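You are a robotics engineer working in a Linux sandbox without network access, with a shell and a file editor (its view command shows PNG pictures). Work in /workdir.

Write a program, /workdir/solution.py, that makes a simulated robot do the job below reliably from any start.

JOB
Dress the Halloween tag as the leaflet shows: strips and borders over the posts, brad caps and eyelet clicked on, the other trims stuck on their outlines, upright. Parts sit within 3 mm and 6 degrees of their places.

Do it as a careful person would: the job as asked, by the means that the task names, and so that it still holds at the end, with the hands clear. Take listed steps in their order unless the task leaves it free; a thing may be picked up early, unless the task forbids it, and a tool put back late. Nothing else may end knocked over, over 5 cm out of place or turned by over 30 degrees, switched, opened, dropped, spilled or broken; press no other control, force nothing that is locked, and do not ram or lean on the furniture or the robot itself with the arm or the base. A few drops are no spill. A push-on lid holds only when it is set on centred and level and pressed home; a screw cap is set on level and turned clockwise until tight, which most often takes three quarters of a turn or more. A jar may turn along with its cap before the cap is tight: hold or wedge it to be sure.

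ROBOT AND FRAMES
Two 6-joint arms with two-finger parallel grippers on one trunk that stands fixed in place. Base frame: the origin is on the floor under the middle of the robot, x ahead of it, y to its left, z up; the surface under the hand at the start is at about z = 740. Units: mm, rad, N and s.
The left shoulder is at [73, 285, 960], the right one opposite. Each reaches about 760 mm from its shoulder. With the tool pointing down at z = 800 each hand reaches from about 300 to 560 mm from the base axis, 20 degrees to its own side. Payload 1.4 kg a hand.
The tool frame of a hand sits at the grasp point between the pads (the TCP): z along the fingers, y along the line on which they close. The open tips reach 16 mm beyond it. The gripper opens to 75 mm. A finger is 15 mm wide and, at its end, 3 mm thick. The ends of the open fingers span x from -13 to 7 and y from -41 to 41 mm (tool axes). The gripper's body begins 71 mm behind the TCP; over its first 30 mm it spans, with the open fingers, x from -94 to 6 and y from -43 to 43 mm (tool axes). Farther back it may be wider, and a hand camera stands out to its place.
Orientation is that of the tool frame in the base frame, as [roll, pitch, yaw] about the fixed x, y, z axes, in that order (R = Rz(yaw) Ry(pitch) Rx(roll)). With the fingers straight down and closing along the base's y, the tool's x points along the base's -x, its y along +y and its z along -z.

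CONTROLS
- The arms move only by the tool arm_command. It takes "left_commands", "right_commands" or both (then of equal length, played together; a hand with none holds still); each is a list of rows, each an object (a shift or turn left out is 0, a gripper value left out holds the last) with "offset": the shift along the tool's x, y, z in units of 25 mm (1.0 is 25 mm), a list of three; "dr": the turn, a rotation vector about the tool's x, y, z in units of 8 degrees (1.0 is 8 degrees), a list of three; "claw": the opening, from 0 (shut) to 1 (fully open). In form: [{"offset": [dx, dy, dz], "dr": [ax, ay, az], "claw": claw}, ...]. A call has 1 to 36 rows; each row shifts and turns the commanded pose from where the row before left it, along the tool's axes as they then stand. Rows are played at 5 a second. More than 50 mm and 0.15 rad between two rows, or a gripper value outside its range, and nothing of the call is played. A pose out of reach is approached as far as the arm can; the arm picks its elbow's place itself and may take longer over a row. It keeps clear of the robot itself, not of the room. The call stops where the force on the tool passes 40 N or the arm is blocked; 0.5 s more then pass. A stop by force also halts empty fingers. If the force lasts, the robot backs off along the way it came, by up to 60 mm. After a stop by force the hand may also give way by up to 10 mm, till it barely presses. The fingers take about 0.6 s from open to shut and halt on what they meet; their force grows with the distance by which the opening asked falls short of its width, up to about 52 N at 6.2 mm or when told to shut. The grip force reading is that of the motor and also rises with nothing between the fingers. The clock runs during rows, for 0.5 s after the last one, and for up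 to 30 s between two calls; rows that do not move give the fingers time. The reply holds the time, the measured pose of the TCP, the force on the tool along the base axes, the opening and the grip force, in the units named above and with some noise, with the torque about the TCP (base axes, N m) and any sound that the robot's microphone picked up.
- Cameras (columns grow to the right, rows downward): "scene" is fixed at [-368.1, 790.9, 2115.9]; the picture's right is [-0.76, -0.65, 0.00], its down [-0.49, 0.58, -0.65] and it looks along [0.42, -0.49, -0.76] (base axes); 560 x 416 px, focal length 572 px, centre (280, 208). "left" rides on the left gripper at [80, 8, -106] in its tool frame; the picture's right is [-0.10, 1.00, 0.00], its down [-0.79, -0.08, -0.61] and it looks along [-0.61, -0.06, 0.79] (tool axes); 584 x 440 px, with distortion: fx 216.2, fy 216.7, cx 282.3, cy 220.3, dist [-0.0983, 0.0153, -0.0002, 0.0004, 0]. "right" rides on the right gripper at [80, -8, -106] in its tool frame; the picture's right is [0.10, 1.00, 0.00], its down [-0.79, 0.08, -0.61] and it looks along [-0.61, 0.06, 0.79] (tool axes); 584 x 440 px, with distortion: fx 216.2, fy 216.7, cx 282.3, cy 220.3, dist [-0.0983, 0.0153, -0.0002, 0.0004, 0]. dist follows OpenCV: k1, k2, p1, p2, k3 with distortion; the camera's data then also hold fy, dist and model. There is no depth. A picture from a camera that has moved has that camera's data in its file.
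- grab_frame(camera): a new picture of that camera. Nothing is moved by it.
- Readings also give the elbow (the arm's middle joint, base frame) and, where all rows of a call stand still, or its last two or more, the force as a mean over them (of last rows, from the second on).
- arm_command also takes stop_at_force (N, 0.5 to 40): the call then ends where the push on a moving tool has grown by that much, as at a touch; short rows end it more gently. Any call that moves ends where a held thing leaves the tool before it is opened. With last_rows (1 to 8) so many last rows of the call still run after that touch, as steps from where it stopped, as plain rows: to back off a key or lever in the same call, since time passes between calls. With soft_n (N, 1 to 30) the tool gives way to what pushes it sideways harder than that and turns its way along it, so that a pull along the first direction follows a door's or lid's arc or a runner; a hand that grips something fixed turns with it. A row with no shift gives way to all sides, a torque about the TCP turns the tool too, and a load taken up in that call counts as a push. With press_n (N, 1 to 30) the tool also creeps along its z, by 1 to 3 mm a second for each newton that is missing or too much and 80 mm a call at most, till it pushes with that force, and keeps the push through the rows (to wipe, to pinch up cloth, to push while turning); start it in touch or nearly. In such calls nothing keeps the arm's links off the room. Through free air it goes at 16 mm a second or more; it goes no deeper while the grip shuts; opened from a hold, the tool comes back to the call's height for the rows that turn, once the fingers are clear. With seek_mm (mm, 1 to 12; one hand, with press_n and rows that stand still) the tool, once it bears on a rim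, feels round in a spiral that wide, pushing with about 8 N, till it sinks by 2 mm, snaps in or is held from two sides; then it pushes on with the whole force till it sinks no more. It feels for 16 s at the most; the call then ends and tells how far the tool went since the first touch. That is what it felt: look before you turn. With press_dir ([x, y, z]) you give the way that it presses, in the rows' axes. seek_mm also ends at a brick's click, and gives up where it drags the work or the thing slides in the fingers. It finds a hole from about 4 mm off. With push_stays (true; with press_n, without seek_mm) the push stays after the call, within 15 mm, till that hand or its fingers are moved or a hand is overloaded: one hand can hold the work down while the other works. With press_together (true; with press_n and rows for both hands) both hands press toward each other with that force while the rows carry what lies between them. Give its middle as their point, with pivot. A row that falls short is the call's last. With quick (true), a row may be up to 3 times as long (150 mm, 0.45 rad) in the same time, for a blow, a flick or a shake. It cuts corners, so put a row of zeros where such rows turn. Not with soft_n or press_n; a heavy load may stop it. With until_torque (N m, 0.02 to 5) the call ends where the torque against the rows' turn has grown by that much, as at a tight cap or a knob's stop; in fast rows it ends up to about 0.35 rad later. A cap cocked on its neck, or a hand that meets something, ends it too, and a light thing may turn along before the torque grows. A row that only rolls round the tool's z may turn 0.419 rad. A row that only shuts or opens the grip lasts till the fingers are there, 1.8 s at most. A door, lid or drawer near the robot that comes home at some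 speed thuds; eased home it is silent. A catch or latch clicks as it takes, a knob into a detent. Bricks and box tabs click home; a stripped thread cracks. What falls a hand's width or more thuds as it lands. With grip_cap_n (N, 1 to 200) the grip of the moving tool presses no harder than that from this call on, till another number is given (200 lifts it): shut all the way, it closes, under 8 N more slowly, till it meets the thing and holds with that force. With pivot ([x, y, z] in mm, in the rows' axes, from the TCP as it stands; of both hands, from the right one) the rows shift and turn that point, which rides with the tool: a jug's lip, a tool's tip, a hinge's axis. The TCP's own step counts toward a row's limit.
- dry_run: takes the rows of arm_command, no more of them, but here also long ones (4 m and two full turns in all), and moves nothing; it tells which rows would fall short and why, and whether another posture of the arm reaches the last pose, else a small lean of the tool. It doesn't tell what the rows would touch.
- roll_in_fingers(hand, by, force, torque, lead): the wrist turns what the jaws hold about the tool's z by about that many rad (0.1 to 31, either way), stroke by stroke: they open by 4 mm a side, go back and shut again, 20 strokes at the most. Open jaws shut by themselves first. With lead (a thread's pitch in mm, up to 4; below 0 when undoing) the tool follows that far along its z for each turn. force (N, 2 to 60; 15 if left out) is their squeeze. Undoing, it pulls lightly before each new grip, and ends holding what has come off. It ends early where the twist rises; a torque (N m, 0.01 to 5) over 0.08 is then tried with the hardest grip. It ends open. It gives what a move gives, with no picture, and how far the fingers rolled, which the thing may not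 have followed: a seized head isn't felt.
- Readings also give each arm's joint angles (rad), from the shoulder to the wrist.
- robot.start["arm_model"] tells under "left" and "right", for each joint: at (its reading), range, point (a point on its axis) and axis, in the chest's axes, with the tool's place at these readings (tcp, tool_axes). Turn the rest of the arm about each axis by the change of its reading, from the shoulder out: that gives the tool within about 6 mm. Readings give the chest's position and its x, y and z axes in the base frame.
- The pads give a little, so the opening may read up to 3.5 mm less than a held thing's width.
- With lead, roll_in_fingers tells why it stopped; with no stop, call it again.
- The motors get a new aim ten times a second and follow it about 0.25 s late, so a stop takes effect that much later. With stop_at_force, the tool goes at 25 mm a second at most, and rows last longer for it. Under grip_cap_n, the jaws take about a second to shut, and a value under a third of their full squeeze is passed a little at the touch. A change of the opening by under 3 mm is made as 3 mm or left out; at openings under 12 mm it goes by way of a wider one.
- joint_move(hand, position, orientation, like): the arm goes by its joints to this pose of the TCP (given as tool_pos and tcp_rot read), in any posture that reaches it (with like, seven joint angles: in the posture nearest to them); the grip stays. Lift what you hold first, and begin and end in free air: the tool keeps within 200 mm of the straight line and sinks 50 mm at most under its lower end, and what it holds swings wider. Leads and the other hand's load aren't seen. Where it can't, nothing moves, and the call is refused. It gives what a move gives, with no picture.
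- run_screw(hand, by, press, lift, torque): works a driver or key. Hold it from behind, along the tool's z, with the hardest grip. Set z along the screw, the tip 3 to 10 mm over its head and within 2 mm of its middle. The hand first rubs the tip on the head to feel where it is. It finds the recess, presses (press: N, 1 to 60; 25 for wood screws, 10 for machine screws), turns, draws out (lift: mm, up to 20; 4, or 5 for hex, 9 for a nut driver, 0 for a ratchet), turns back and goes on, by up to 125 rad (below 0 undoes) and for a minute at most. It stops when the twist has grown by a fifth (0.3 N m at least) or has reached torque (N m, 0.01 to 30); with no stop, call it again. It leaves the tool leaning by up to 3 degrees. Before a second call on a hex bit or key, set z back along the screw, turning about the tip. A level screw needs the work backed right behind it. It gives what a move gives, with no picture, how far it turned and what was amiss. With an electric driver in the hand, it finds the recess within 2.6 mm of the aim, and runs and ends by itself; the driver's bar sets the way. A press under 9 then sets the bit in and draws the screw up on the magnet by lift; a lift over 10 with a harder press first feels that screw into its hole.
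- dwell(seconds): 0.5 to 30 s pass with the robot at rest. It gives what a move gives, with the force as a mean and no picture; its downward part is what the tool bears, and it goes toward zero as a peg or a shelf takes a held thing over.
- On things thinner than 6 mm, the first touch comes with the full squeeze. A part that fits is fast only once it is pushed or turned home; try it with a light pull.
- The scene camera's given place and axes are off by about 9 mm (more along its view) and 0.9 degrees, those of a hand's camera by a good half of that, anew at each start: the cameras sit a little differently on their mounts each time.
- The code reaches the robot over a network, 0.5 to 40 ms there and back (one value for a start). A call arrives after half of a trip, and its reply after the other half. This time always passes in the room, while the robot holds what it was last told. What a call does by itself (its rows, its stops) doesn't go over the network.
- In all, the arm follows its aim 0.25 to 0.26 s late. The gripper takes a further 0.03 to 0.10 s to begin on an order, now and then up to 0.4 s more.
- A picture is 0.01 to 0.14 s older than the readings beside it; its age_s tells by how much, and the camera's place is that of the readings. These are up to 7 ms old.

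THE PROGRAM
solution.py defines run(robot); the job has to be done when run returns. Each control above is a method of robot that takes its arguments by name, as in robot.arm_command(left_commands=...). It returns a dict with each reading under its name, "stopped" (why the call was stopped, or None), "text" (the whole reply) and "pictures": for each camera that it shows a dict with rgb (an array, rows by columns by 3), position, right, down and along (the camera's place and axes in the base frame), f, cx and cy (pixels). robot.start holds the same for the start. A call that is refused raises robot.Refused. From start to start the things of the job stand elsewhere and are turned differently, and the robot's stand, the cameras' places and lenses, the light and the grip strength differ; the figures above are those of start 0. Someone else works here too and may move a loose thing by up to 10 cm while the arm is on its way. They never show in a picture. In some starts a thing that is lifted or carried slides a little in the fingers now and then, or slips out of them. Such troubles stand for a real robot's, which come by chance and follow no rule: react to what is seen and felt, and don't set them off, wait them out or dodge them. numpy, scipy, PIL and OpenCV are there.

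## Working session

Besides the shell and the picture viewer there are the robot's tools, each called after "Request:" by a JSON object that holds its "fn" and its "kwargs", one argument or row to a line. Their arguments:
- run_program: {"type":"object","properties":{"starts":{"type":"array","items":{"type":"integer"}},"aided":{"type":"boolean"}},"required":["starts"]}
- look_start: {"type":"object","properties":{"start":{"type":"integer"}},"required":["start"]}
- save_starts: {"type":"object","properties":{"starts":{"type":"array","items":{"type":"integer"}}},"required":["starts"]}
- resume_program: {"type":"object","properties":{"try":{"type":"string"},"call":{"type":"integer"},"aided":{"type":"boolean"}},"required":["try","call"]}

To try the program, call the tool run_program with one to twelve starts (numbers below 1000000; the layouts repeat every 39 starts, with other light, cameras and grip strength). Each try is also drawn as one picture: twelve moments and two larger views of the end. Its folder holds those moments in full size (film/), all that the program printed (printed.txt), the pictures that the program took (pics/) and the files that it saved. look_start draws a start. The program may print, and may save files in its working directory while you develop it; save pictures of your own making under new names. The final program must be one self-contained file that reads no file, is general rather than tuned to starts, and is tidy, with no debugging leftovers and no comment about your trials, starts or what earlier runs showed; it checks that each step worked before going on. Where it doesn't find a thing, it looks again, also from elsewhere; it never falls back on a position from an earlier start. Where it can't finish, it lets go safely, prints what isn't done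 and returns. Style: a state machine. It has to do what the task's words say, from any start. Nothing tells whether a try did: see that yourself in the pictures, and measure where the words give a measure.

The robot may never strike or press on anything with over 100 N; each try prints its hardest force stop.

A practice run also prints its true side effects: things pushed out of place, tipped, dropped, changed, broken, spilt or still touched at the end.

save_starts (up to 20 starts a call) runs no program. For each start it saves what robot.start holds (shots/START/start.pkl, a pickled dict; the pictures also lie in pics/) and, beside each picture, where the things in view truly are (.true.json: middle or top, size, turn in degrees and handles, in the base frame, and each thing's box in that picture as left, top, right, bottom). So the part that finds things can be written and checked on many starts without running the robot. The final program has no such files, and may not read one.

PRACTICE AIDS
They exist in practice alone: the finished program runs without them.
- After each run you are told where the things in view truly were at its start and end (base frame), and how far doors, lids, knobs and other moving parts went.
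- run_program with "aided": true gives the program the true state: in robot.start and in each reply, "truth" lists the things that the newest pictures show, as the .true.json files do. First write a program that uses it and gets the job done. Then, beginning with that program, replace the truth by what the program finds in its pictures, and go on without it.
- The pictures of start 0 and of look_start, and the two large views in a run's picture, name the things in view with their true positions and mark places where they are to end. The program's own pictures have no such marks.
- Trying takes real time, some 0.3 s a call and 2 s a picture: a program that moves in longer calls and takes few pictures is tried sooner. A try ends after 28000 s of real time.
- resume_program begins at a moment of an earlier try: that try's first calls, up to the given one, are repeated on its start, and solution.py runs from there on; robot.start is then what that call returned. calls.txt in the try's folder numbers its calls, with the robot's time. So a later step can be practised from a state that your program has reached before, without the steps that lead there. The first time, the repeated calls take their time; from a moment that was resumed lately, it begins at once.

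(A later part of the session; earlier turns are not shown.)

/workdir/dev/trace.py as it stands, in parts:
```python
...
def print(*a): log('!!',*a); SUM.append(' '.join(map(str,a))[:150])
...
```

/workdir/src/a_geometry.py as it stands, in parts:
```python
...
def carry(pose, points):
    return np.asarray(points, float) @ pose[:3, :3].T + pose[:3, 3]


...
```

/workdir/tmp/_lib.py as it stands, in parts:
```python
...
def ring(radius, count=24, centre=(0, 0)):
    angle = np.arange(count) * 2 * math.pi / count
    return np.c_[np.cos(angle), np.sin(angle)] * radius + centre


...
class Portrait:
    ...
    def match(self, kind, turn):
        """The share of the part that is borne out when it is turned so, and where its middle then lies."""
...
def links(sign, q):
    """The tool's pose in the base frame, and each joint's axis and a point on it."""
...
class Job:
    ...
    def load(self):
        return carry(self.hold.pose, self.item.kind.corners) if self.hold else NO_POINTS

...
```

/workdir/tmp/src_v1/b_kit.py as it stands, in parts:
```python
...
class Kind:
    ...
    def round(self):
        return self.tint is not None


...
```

```bash
cd /workdir/tools && cat > i4.py <<'E'
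from lib import *
O=pickle.load(open('/workdir/tmp/ident.pkl','rb'))
def true(o): return ('bra',180 if o['tilt']>90 else 0) if 'cap' in o['name'] else ('eye',92 if o['tilt']<105 else 120)
def feat(im,r0=2.4,r1=4.2,play=2,q=20):
    L=np.float32(im[...,:2].mean(2)); c=len(L)//2
    sh=np.stack(np.meshgrid(*[np.arange(-play,play+.1,.5)]*2),-1).reshape(-1,1,2)
    S=lambda r:cv2.remap(L,np.float32((ring(r,16)+sh)/.5+c),None,cv2.INTER_LINEAR,borderMode=cv2.BORDER_REPLICATE)
    return np.percentile(S(r1)-S(r0),q,axis=1).max()
for o in O: o['h']=feat(o['face'])
for gain,thr,top,decay in((0,0,0,0),(2,.1,.2,0),(3,.12,.13,0),(4,.12,.12,0),(3,.12,.13,.7),(4,.12,.12,.7)):
  C=collections.Counter(); V={}; bad=[]
  for o in O:
    tot={k:m+.5*f for k,(m,f) in o['res'].items()}; tot['bra',180]+=gain*np.clip(o['h']-thr,-.05,top)
    w=min(1,(170/o['dist'])**2); old=V.get((o['run'],o['k']),{}); new={k:decay**w*old.get(k,0)+w*max(t-max(tot.values()),-.4) for k,t in tot.items()}; V[o['run'],o['k']]=new
    b=max(new,key=new.get); C[true(o),b,o['state']=='approach' and o['dist']<190]+=1
    if b!=true(o) and o['dist']<200: bad.append((o['run'],o['n'],true(o),b,round(o['h'],2)))
  print(gain,thr,top,decay,{k:v for k,v in sorted(C.items()) if k[0]!=k[1]},sum(v for k,v in C.items() if k[0]==k[1])); print('   ',bad[:8])
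print(sorted((round(o['h'],2),o['run'],o['n'],int(o['dist']),int(o['elev'])) for o in O if true(o)==('bra',0))[-10:])
E
python i4.py
```

```text
0 0 0 0 {(('bra', 0), ('bra', 90), False): 6, (('bra', 0), ('bra', 180), False): 3, (('bra', 0), ('eye', 92), False): 1, (('bra', 0), ('eye', 120), False): 1, (('bra', 180), ('bra', 0), False): 5, (('bra', 180), ('bra', 0), True): 10, (('bra', 180), ('bra', 90), False): 1, (('eye', 92), ('bra', 0), False): 1, (('eye', 120), ('eye', 92), False): 2, (('eye', 120), ('eye', 92), True): 2} 1524
    [('037_start10', 288, ('bra', 180), ('bra', 0), np.float32(0.46)), ('037_start10', 294, ('bra', 180), ('bra', 0), np.float32(0.43)), ('037_start10', 297, ('bra', 180), ('bra', 0), np.float32(0.48)), ('037_start2', 237, ('bra', 180), ('bra', 0), np.float32(0.15)), ('037_start2', 240, ('bra', 180), ('bra', 0), np.float32(0.27)), ('037_start2', 246, ('bra', 180), ('bra', 0), np.float32(0.2)), ('037_start2', 249, ('bra', 180), ('bra', 0), np.float32(0.27)), ('037_start30', 40, ('eye', 120), ('eye', 92), np.float32(0.05))]
2 0.1 0.2 0 {(('bra', 0), ('bra', 90), False): 6, (('bra', 0), ('bra', 180), False): 4, (('bra', 0), ('eye', 92), False): 1, (('bra', 0), ('eye', 120), False): 1, (('bra', 180), ('bra', 0), False): 2, (('bra', 180), ('bra', 0), True): 2, (('eye', 92), ('bra', 0), False): 1, (('eye', 120), ('eye', 92), False): 2, (('eye', 120), ('eye', 92), True): 2} 1535
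    [('037_start2', 237, ('bra', 180), ('bra', 0), np.float32(0.15)), ('037_start2', 246, ('bra', 180), ('bra', 0), np.float32(0.2)), ('037_start30', 40, ('eye', 120), ('eye', 92), np.float32(0.05)), ('037_start30', 246, ('eye', 120), ('eye', 92), np.float32(-0.01)), ('040_start420', 40, ('eye', 120), ('eye', 92), np.float32(0.01)), ('042_start499', 46, ('bra', 0), ('bra', 180), np.float32(0.33)), ('047_start527', 510, ('eye', 120), ('eye', 92), np.float32(0.01))]
3 0.12 0.13 0 {(('bra', 0), ('bra', 90), False): 6, (('bra', 0), ('bra', 180), False): 4, (('bra', 0), ('eye', 92), False): 1, (('bra', 0), ('eye', 120), False): 1, (('bra', 180), ('bra', 0), False): 2, (('bra', 180), ('bra', 0), True): 2, (('eye', 92), ('bra', 0), False): 1, (('eye', 120), ('eye', 92), False): 2, (('eye', 120), ('eye', 92), True): 2} 1535
    [('037_start2', 237, ('bra', 180), ('bra', 0), np.float32(0.15)), ('037_start2', 246, ('bra', 180), ('bra', 0), np.float32(0.2)), ('037_start30', 40, ('eye', 120), ('eye', 92), np.float32(0.05)), ('037_start30', 246, ('eye', 120), ('eye', 92), np.float32(-0.01)), ('040_start420', 40, ('eye', 120), ('eye', 92), np.float32(0.01)), ('042_start499', 46, ('bra', 0), ('bra', 180), np.float32(0.33)), ('047_start527', 510, ('eye', 120), ('eye', 92), np.float32(0.01))]
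4 0.12 0.12 0 {(('bra', 0), ('bra', 90), False): 6, (('bra', 0), ('bra', 180), False): 4, (('bra', 0), ('eye', 92), False): 1, (('bra', 0), ('eye', 120), False): 1, (('bra', 180), ('bra', 0), False): 1, (('bra', 180), ('bra', 0), True): 1, (('eye', 92), ('bra', 0), False): 1, (('eye', 120), ('eye', 92), False): 2, (('eye', 120), ('eye', 92), True): 2} 1537
    [('037_start2', 237, ('bra', 180), ('bra', 0), np.float32(0.15)), ('037_start30', 40, ('eye', 120), ('eye', 92), np.float32(0.05)), ('037_start30', 246, ('eye', 120), ('eye', 92), np.float32(-0.01)), ('040_start420', 40, ('eye', 120), ('eye', 92), np.float32(0.01)), ('042_start499', 46, ('bra', 0), ('bra', 180), np.float32(0.33)), ('047_start527', 510, ('eye', 120), ('eye', 92), np.float32(0.01))]
3 0.12 0.13 0.7 {(('bra', 0), ('bra', 90), False): 1, (('bra', 0), ('bra', 180), False): 4, (('bra', 0), ('eye', 92), False): 1, (('bra', 0), ('eye', 120), False): 1, (('eye', 92), ('bra', 0), False): 1, (('eye', 120), ('eye', 92), False): 2, (('eye', 120), ('eye', 92), True): 1} 1545
    [('037_start30', 40, ('eye', 120), ('eye', 92), np.float32(0.05)), ('037_start30', 246, ('eye', 120), ('eye', 92), np.float32(-0.01)), ('040_start420', 40, ('eye', 120), ('eye', 92), np.float32(0.01)), ('042_start499', 46, ('bra', 0), ('bra', 180), np.float32(0.33))]
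4 0.12 0.12 0.7 {(('bra', 0), ('bra', 90), False): 1, (('bra', 0), ('bra', 180), False): 4, (('bra', 0), ('eye', 92), False): 1, (('bra', 0), ('eye', 120), False): 1, (('eye', 92), ('bra', 0), False): 1, (('eye', 120), ('eye', 92), False): 2, (('eye', 120), ('eye', 92), True): 1} 1545
    [('037_start30', 40, ('eye', 120), ('eye', 92), np.float32(0.05)), ('037_start30', 246, ('eye', 120), ('eye', 92), np.float32(-0.01)), ('040_start420', 40, ('eye', 120), ('eye', 92), np.float32(0.01)), ('042_start499', 46, ('bra', 0), ('bra', 180), np.float32(0.33))]
[(np.float32(0.18), '042_start483', 20, 174, 68), (np.float32(0.19), '042_start499', 64, 168, 50), (np.float32(0.19), '047_start524', 367, 238, 47), (np.float32(0.21), '041_start432', 341, 174, 65), (np.float32(0.21), '042_start478', 31, 271, 30), (np.float32(0.22), '046_start483', 20, 173, 69), (np.float32(0.22), '047_start525', 28, 228, 51), (np.float32(0.24), '037_start5', 31, 259, 82), (np.float32(0.33), '042_start499', 46, 195, 65), (np.float32(0.66), '042_start499', 40, 239, 49)]
```

```bash
cd /workdir && sed -n '/^\[22[0-9] .*SEAT\|^\[21[0-9] .*SEAT/,/^\[237/p' runs/047_start524/trace.txt | cut -c1-170; sed -n '/^\[33[0-9] .*SEAT/,/^\[351/p' runs/047_start530/trace.txt | cut -c1-170; cd tools; cat > d6.py <<'E'
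from rp import *
for run,lo,hi in (('047_start524',222,232),('047_start530',336,348)):
    M=pickle.load(open(f'/workdir/runs/{run}/moves.pkl','rb'))
    for m in M:
        if lo<=m['n']<=hi:
            sg=-1 if m['side']=='left' else 1; a,b=links(sg,m['q0'])[0],links(sg,m['q1'])[0]
            print(run,m['n'],m['state'],'tip moved',carry(b,(0,0,10))-carry(a,(0,0,10)),'gap',m['gap'],'F',m['force'],len(m['aims']))
E
python d6.py; grep -n "class Solid" -A28 ../src/a_geometry.py
```

```text
[221 t274 r501 c12] SEAT goal [ 76. -50.   6.] 45/16/0 open 27
     steer 0: [0.5 0.6] -> [0.5 0.6]
   look #223 r tag=0.88/361 d[ 0.3 -0.3  0.3] tool [ 76.4 -50.8  33.4] 45/15/0
     fit brad cap 0.94/0.89/15 moved [-0.1 -0.  -0.1] -> [ 75.9 -50.7  14.1] lean 0.2 yaw 44.8
     hold True [ 5.5  0.4 18.6] anchors [ 75.9 -50.7  14.1] gap 14.6 
     steer 1: [0.7 0.8] -> [0.5 1. ]
   look #226 r tag=0.87/354 d[-0.2  0.   0.1] tool [ 77.  -50.7  27.6] 45/15/0
     fit brad cap 1.00/1.00/16 moved [ 0.1 -0.1 -0. ] -> [ 76.3 -50.7   8.2] lean 0.2 yaw 44.8
     hold True [ 5.5  0.2 18.6] anchors [ 76.3 -50.7   8.2] gap 14.6 
[226 t280 r512 c12] CLICK 
[229 t288 r539 c12] RELEASE 
!! The brad cap has not clicked; taking it anew where it stands.
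[232 t292 r551 c12] CHOOSE ora(0,-193,0) eye(-81,-184,91) bra(-212,-171,0) bra(-108,-394,0) pur(-33,-270,0) gre(22,-287,0) bra(76,-50,0)
[232 t292 r551 c13] APPROACH brad cap left at [ 75.6 -49.8  25.7] -30/8/0 gap 30 cost 3.0 to CLICK [ 76. -50.   6.]
   look #237 l tag=0.91/253 d[0.1 1.2 0.2] tool [ 75.2 -49.1  48.2] -30/8/0
     fit brad cap 0.20/0.15/3 moved [-1.5  1.3 -0. ] -> [ 74.5 -48.7   7.5] lean 0.0 yaw 0.1
     fault brad cap None 
     confirm False brad cap [ 76.  -50.    7.5] lean 0 yaw 0 
!! The brad cap is not where it was.
[237 t302 r564 c13] CHOOSE ora(0,-193,0) eye(-81,-184,91) bra(-212,-171,0) bra(-108,-394,0) pur(-33,-270,0) gre(22,-287,0) bra(64,-80,179)
[337 t422 r709 c16] SEAT goal [-100.  -50.    6.] 45/13/0 open 27
     steer 1: [1.  0.9] -> [0.3 0.3]
   look #340 r tag=0.83/172 d[ 0.3 -0.3 -0.1] tool [-98.2 -50.   32.8] 45/13/0
     fit brad cap 1.00/1.00/17 moved [-0.2  0.  -0.1] -> [-99.5 -50.3  13.5] lean 0.3 yaw 44.7
     hold True [ 5.6  0.6 18.6] anchors [-99.5 -50.3  13.5] gap 13.3 
     steer 0: [0.6 0.2] -> [0.6 0.2]
   look #342 r tag=0.81/148 d[ 0. -0.  0.] tool [-99.4 -51.3  24.9] 45/12/0
     fit brad cap 1.00/1.00/7 moved [0.2 0.3 0.3] -> [-100.6  -51.6    5.9] lean 0.7 yaw 44.9
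     fit brad cap 0.86/0.79/6 moved [0.4 0.3 0.5] -> [-100.4  -51.5    6.1] lean 1.4 yaw 44.9
     hold False [ 5.6  0.6 18.6] anchors [-100.8  -51.9    5.6] gap 13.3 
[342 t428 r720 c16] CLICK 
[345 t435 r751 c16] RELEASE 
!! The brad cap has not clicked; taking it anew where it stands.
[348 t439 r760 c16] CHOOSE ora(-41,-141,0) pur(-1,-230,0) gre(-12,-283,0) eye(2,-362,92) bra(-100,-50,0)
[348 t439 r760 c16] APPROACH brad cap right at [-100.   -50.5   24.8] 90/0/0 gap 30 cost 2.8 to CLICK [-100.  -50.    6.]
   look #351 r tag=0.92/370 d[-0.1  0.6  0.3] tool [-100.5  -50.8   46.8] 90/0/0
     fit brad cap 0.22/0.11/5 moved [-0.8  4.1  0.1] -> [-100.8  -45.9    7.6] lean 0.0 yaw 0.1
     fault brad cap None 
     confirm False brad cap [-100.   -50.     7.5] lean 0 yaw 0 
!! The brad cap is not where it was.
[351 t442 r766 c17] CHOOSE ora(-41,-141,0) pur(-1,-230,0) gre(-12,-283,0) eye(2,-362,92) bra(-123,-96,89)
047_start524 223 seat tip moved [0.42 0.33 0.21] gap 14.6 F [-0.2, 0.1, -0.2] 2
047_start524 224 seat tip moved [ 0.09 -0.12 -6.11] gap 14.6 F [-2.6, -1.1, 0.6] 11
047_start524 226 click tip moved [-1.76 -2.28 -2.33] gap 14.6 F [-1.3, -1.6, -1.2] 9
047_start524 227 click tip moved [-2.5  -3.2  -2.94] gap 14.4 F [-2.7, -0.8, 0.5] 9
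047_start524 228 click tip moved [-1.68 -1.37 -1.73] gap 14.6 F [1.3, 0.4, 1.2] 9
047_start524 229 release tip moved [ 0.09 -0.42 -0.31] gap 14.6 F [-0.2, -0.7, 1.3] 1
047_start524 230 release tip moved [-0.  -0.1  0.1] gap 14.6 F [0.3, -0.5, -0.4] 1
047_start524 231 release tip moved [-1.92 -0.64 20.49] gap 26.6 F [-1.6, -0.8, -1.3] 9
047_start530 337 seat tip moved [ -0.19   0.82 -14.39] gap 13.3 F [-0.3, -0.4, -0.3] 8
047_start530 338 seat tip moved [-0.7 -0.1 -0.6] gap 13.3 F [1.9, 0.0, 0.8] 2
047_start530 340 seat tip moved [-1.31 -1.4  -8.04] gap 13.3 F [-0.3, -1.2, -0.1] 10
047_start530 342 click tip moved [-1.23 -1.36 -2.92] gap 13.3 F [0.5, -0.2, 1.3] 9
047_start530 343 click tip moved [ 0.11 -0.39 -0.3 ] gap 13.3 F [-0.7, 0.5, 3.1] 9
047_start530 344 click tip moved [-0.21 -0.21  0.2 ] gap 13.3 F [-1.2, -0.5, 1.8] 9
047_start530 345 release tip moved [ 0.5 -0.4  0.1] gap 13.3 F [0.9, -0.1, 1.4] 1
047_start530 346 release tip moved [-0.2   0.31  0.3 ] gap 13.3 F [-0.4, -0.2, 0.1] 1
047_start530 347 release tip moved [-0.9 -1.  21.4] gap 27.3 F [0.4, -0.3, -1.0] 9
148:class Solid:
149-    """A convex body."""
150-
151-    def __init__(self, corners, tint=None):
152-        hull = ConvexHull(corners)
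153-        self.corners = np.asarray(corners, float)[hull.vertices]
154-        self.planes = np.unique(hull.equations.round(5), axis=0)
155-        self.tint = tint
156-        self.centre = (self.corners.min(0) + self.corners.max(0)) / 2
157-        self.radius = np.linalg.norm(self.corners - self.centre, axis=1).max()
158-
159-    def depth(self, points):
160-        """Distance outside the body (a lower bound near edges); negative inside."""
161-        return (points @ self.planes[:, :3].T + self.planes[:, 3]).max(-1)
162-
163-    def hides(self, eye, points, margin=0.0):
164-        """Which of the points lie behind this body, grown by the margin, seen from the eye."""
165-        start = self.planes[:, :3] @ eye + self.planes[:, 3] - margin
166-        slope = (points - eye) @ self.planes[:, :3].T
167-        cross = -start / np.where(abs(slope) < 1e-9, 1e-9, slope)
168-        enter = np.where(slope < 0, cross, 0).max(1)
169-        leave = np.where(slope >= 0, cross, 1).min(1)
170-        return (enter < leave) & (enter < 1)
```

```bash
cd /workdir && sed -n '/^\[74 /,/^\[312/p' runs/047_start516/trace.txt | grep -v "steer\|look #\|REACH\|GRIP \|CARRY\|^ *fit" | cut -c1-165 | head -90; python - <<'E'
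import glob,re,collections
C=collections.Counter()
for f in sorted(glob.glob('/workdir/runs/04[0-7]*/trace.txt')):
    L=open(f).read().splitlines(); st=None; last=None; kind=None
    for i,l in enumerate(L):
        m=re.match(r'\[\d+ .*?\] (\w+) ?(.*)',l)
        if m:
            if m.group(1)=='APPROACH': kind=m.group(2).split()[0]
            if st=='SEAT' and m.group(1) in('RELEASE','CLICK'):
                nxt=[x for x in L[i:i+40] if 'fault' in x or 'heard' in x or '!!' in x][:3]
                ok=('heard' in ' '.join(nxt[:1])) if m.group(1)=='CLICK' else not any('not right' in x for x in nxt)
                C[kind,last,ok]+=1
            st=m.group(1)
        if l.strip().startswith('hold'): last=l.split()[1]
print(sorted(C.items()))
E
```

```text
[74 t92 r154 c6] CHOOSE eye(-207,114,92) eye(-164,7,91) bra(-111,-140,0) ora(-26,-130,1) bra(-203,-194,0) bra(-175,-378,0) pur(-37,-258,0) gre(20,-289,0)
[74 t92 r154 c6] SEARCH 
[77 t95 r160 c6] CHOOSE 
[77 t95 r160 c6] SEARCH 
[80 t98 r165 c6] CHOOSE 
[80 t98 r165 c6] SEARCH 
[85 t108 r179 c7] CHOOSE 
[85 t108 r179 c7] SEARCH 
[88 t111 r185 c7] CHOOSE 
[88 t111 r185 c7] SEARCH 
[91 t114 r192 c7] CHOOSE 
[91 t114 r192 c7] APPROACH strip right at [   0.2 -105.    18.5] 0/16/0 gap 28 cost 3.2 to POSTS [-12. -50.   0.]
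     confirm True strip [   0.1 -104.9    3.1] lean 0 yaw -0 
     hold True [ 2.9  0.  13.6] anchors [  90.1 -104.7   25.4  -85.9 -105.4   26. ] gap 13.2 
     hold True [ 2.9  0.  13.4] anchors [  75.3  -49.4   23.2 -100.6  -49.7   23.5] gap 13.2 
[112 t142 r240 c8] SEAT goal [-12.  -50.    1.8] 0/16/0 open 25
     hold True [ 2.9  0.  13.4] anchors [  75.2  -49.6   12.7 -100.8  -49.9   13.5] gap 13.2 
     hold True [ 2.9  0.  13.3] anchors [  75.5  -50.     3.2 -100.5  -49.9    3.4] gap 13.2 
[122 t153 r263 c8] RELEASE 
[125 t158 r270 c8] CHECK 
     fault strip 0.1 
[126 t158 r271 c8] CHOOSE 
[126 t158 r271 c8] APPROACH strip left at [ -0.9 105.   18.8] 0/22/0 gap 28 cost 4.2 to POSTS [-12.  50.   0.]
     confirm True strip [  0.1 104.9   3.1] lean 0 yaw -0 
     hold True [ 4.3  0.1 14.5] anchors [ 87.4 105.3  20.7 -88.6 106.3  22.7] gap 13.2 
     hold True [ 4.4  0.1 14.4] anchors [  75.    52.4   20.1 -101.    52.4   21.9] gap 13.2 
[147 t187 r313 c9] SEAT goal [-12.   50.    1.5] 0/22/0 open 25
     hold True [ 4.4  0.1 14.3] anchors [ 76.3  51.   13.9 -99.7  50.9  13.7] gap 13.2 
     hold True [ 4.2  0.1 14.2] anchors [ 76.2  50.6  10.8 -99.8  50.4  10.4] gap 13.2 
     hold True [ 4.3  0.1 14.2] anchors [  75.2   50.7    1.5 -100.8   50.5    3.3] gap 13.2 
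[156 t197 r340 c9] RELEASE 
[159 t201 r346 c9] CHECK 
     fault strip 0.09 
[160 t201 r348 c9] CHOOSE 
[160 t201 r356 c17] APPROACH bone border left at [ 32.8 262.8  15.2] -90/48/10 gap 34 cost 15.3 to POSTS [76.  0.  3.]
     confirm True bone border [ 35.6 231.    3.1] lean 0 yaw -0 
     hold False [-11.5   0.   31.9] anchors [ 32.2 283.9  20.   32.1 183.9  20.1] gap 19.1 
     hold True [-10.4   0.5  32.7] anchors [ 77.5  50.7  31.3  77.5 -49.3  31.4] gap 19.1 
[179 t246 r426 c27] SEAT goal [76.   0.   6.1] -90/48/16 open 27
     hold True [-10.4   0.6  32.7] anchors [ 76.1  50.8  13.3  76.6 -49.2  13.7] gap 19.1 
     hold True [-9.5 -0.2 31.4] anchors [ 76.4  51.9  11.4  75.1 -48.1  11.2] gap 19.1 
     hold False [-9.5 -0.2 31.4] anchors [ 75.9  53.7   7.2  75.1 -46.3   6.2] gap 19.1 
[188 t255 r451 c27] RELEASE 
[191 t260 r459 c27] CHECK 
     fault bone border None 
     fault bone border None 
     fault bone border None 
!! The bone border is not right; taking it again.
[202 t279 r484 c27] CHOOSE 
[202 t279 r498 c42] APPROACH bone border right at [ 75.1 -23.8  16.4] 90/48/-4 gap 30 cost 24.3 to POSTS [76.  0.  3.]
     confirm True bone border [76.5 10.9  2.9] lean 1 yaw 0 
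[205 t300 r525 c49] APPROACH bone border right at [ 75.1 -44.6  17.8] 90/43/-7 gap 18 cost 20.3 to POSTS [76.  0.  3.]
     confirm True bone border [75.7 10.1  2.8] lean 1 yaw -1 
!! Setback in grip: the fingers have not closed on the bone border
[234 t344 r614 c56] RECOVER 
[236 t347 r616 c56] CHOOSE eye(-207,114,92) eye(-164,7,91) bra(-111,-140,0) ora(-26,-130,0) bra(-203,-194,0) bra(-175,-378,0) pur(-37,-258,0) gre(20,-289,0)
[236 t347 r624 c63] APPROACH bone border right at [ 73.6 -45.5  17.7] 90/43/-7 gap 18 cost 23.5 to POSTS [76.  0.  3.]
     confirm True bone border [-12.7 -70.2   5.6] lean 39 yaw 83 
[239 t358 r639 c69] APPROACH bone border left at [ 34.4 -68.1  19.4] -6/38/-26 gap 21 cost 27.3 to NONE [ 35. 230.   3.]
     confirm True bone border [75.7  0.1  3. ] lean 0 yaw 0 
[244 t377 r673 c84] CHOOSE 
!! No bone border is in reach; looking again.
     confirm True bone border [75.7  0.7  2.9] lean 0 yaw -0 
[249 t418 r720 c99] CHOOSE 
!! DEV skip bone border
[249 t418 r722 c101] APPROACH pumpkin border left at [ 94.7 281.   13.6] 90/0/-19 gap 22 cost 19.6 to NONE [ 35. 230.   3.]
     confirm True pumpkin border [101.  230.4   3.1] lean 0 yaw -0 
     hold True [51.4 -0.4 11.1] anchors [100.8 280.   23.4  99.9 180.   24.9] gap 15.5 
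     hold True [51.5 -0.4 10.8] anchors [ 35.7 280.5  24.8  35.4 180.5  25.4] gap 15.2 
[270 t450 r771 c102] LAY goal [ 35.  230.    3.3] 90/1/-18 open 27
[272 t454 r777 c102] RELEASE 
[276 t458 r785 c102] CHOOSE 
[276 t458 r785 c102] APPROACH pumpkin border left at [ 33.6 239.1  14.6] -90/8/7 gap 43 cost 5.1 to POSTS [-100.    0.    3.]
     confirm True pumpkin border [ 32.6 230.9   3. ] lean 0 yaw -0 
     hold True [-8.6 -0.4 12.6] anchors [ 31.9 279.7  23.   31.6 179.7  22.5] gap 28.1 
     hold True [-8.5 -0.4 12.4] anchors [-99.8  49.7  30.9 -99.8 -50.3  31.3] gap 28.1 
[294 t487 r825 c103] SEAT goal [-100.     0.     6.6] -90/8/9 open 36
     hold True [-8.4 -0.4 12.4] anchors [-100.    51.    13.3 -100.1  -49.    13.3] gap 28.1 
     hold True [-8.4 -0.5 12.3] anchors [-99.7  50.1   8.9 -99.4 -49.9   9.2] gap 28.1 
     hold True [-8.4 -0.5 12.3] anchors [-100.2   50.1    7.4 -100.   -49.9    7.2] gap 28.1 
[308 t500 r850 c103] RELEASE 
[311 t505 r855 c103] CHECK 
     fault pumpkin border 0.07 
[312 t505 r857 c103] CHOOSE 
[(('bone', 'False', True), 1), (('bone', 'True', True), 30), (('brad', 'False', False), 4), (('brad', 'False', True), 86), (('brad', 'True', False), 2), (('brad', 'True', True), 29), (('eyelet', 'False', False), 3), (('eyelet', 'False', True), 13), (('eyelet', 'True', True), 2), (('pumpkin', 'True', True), 30), (('strip', 'True', True), 62)]
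```

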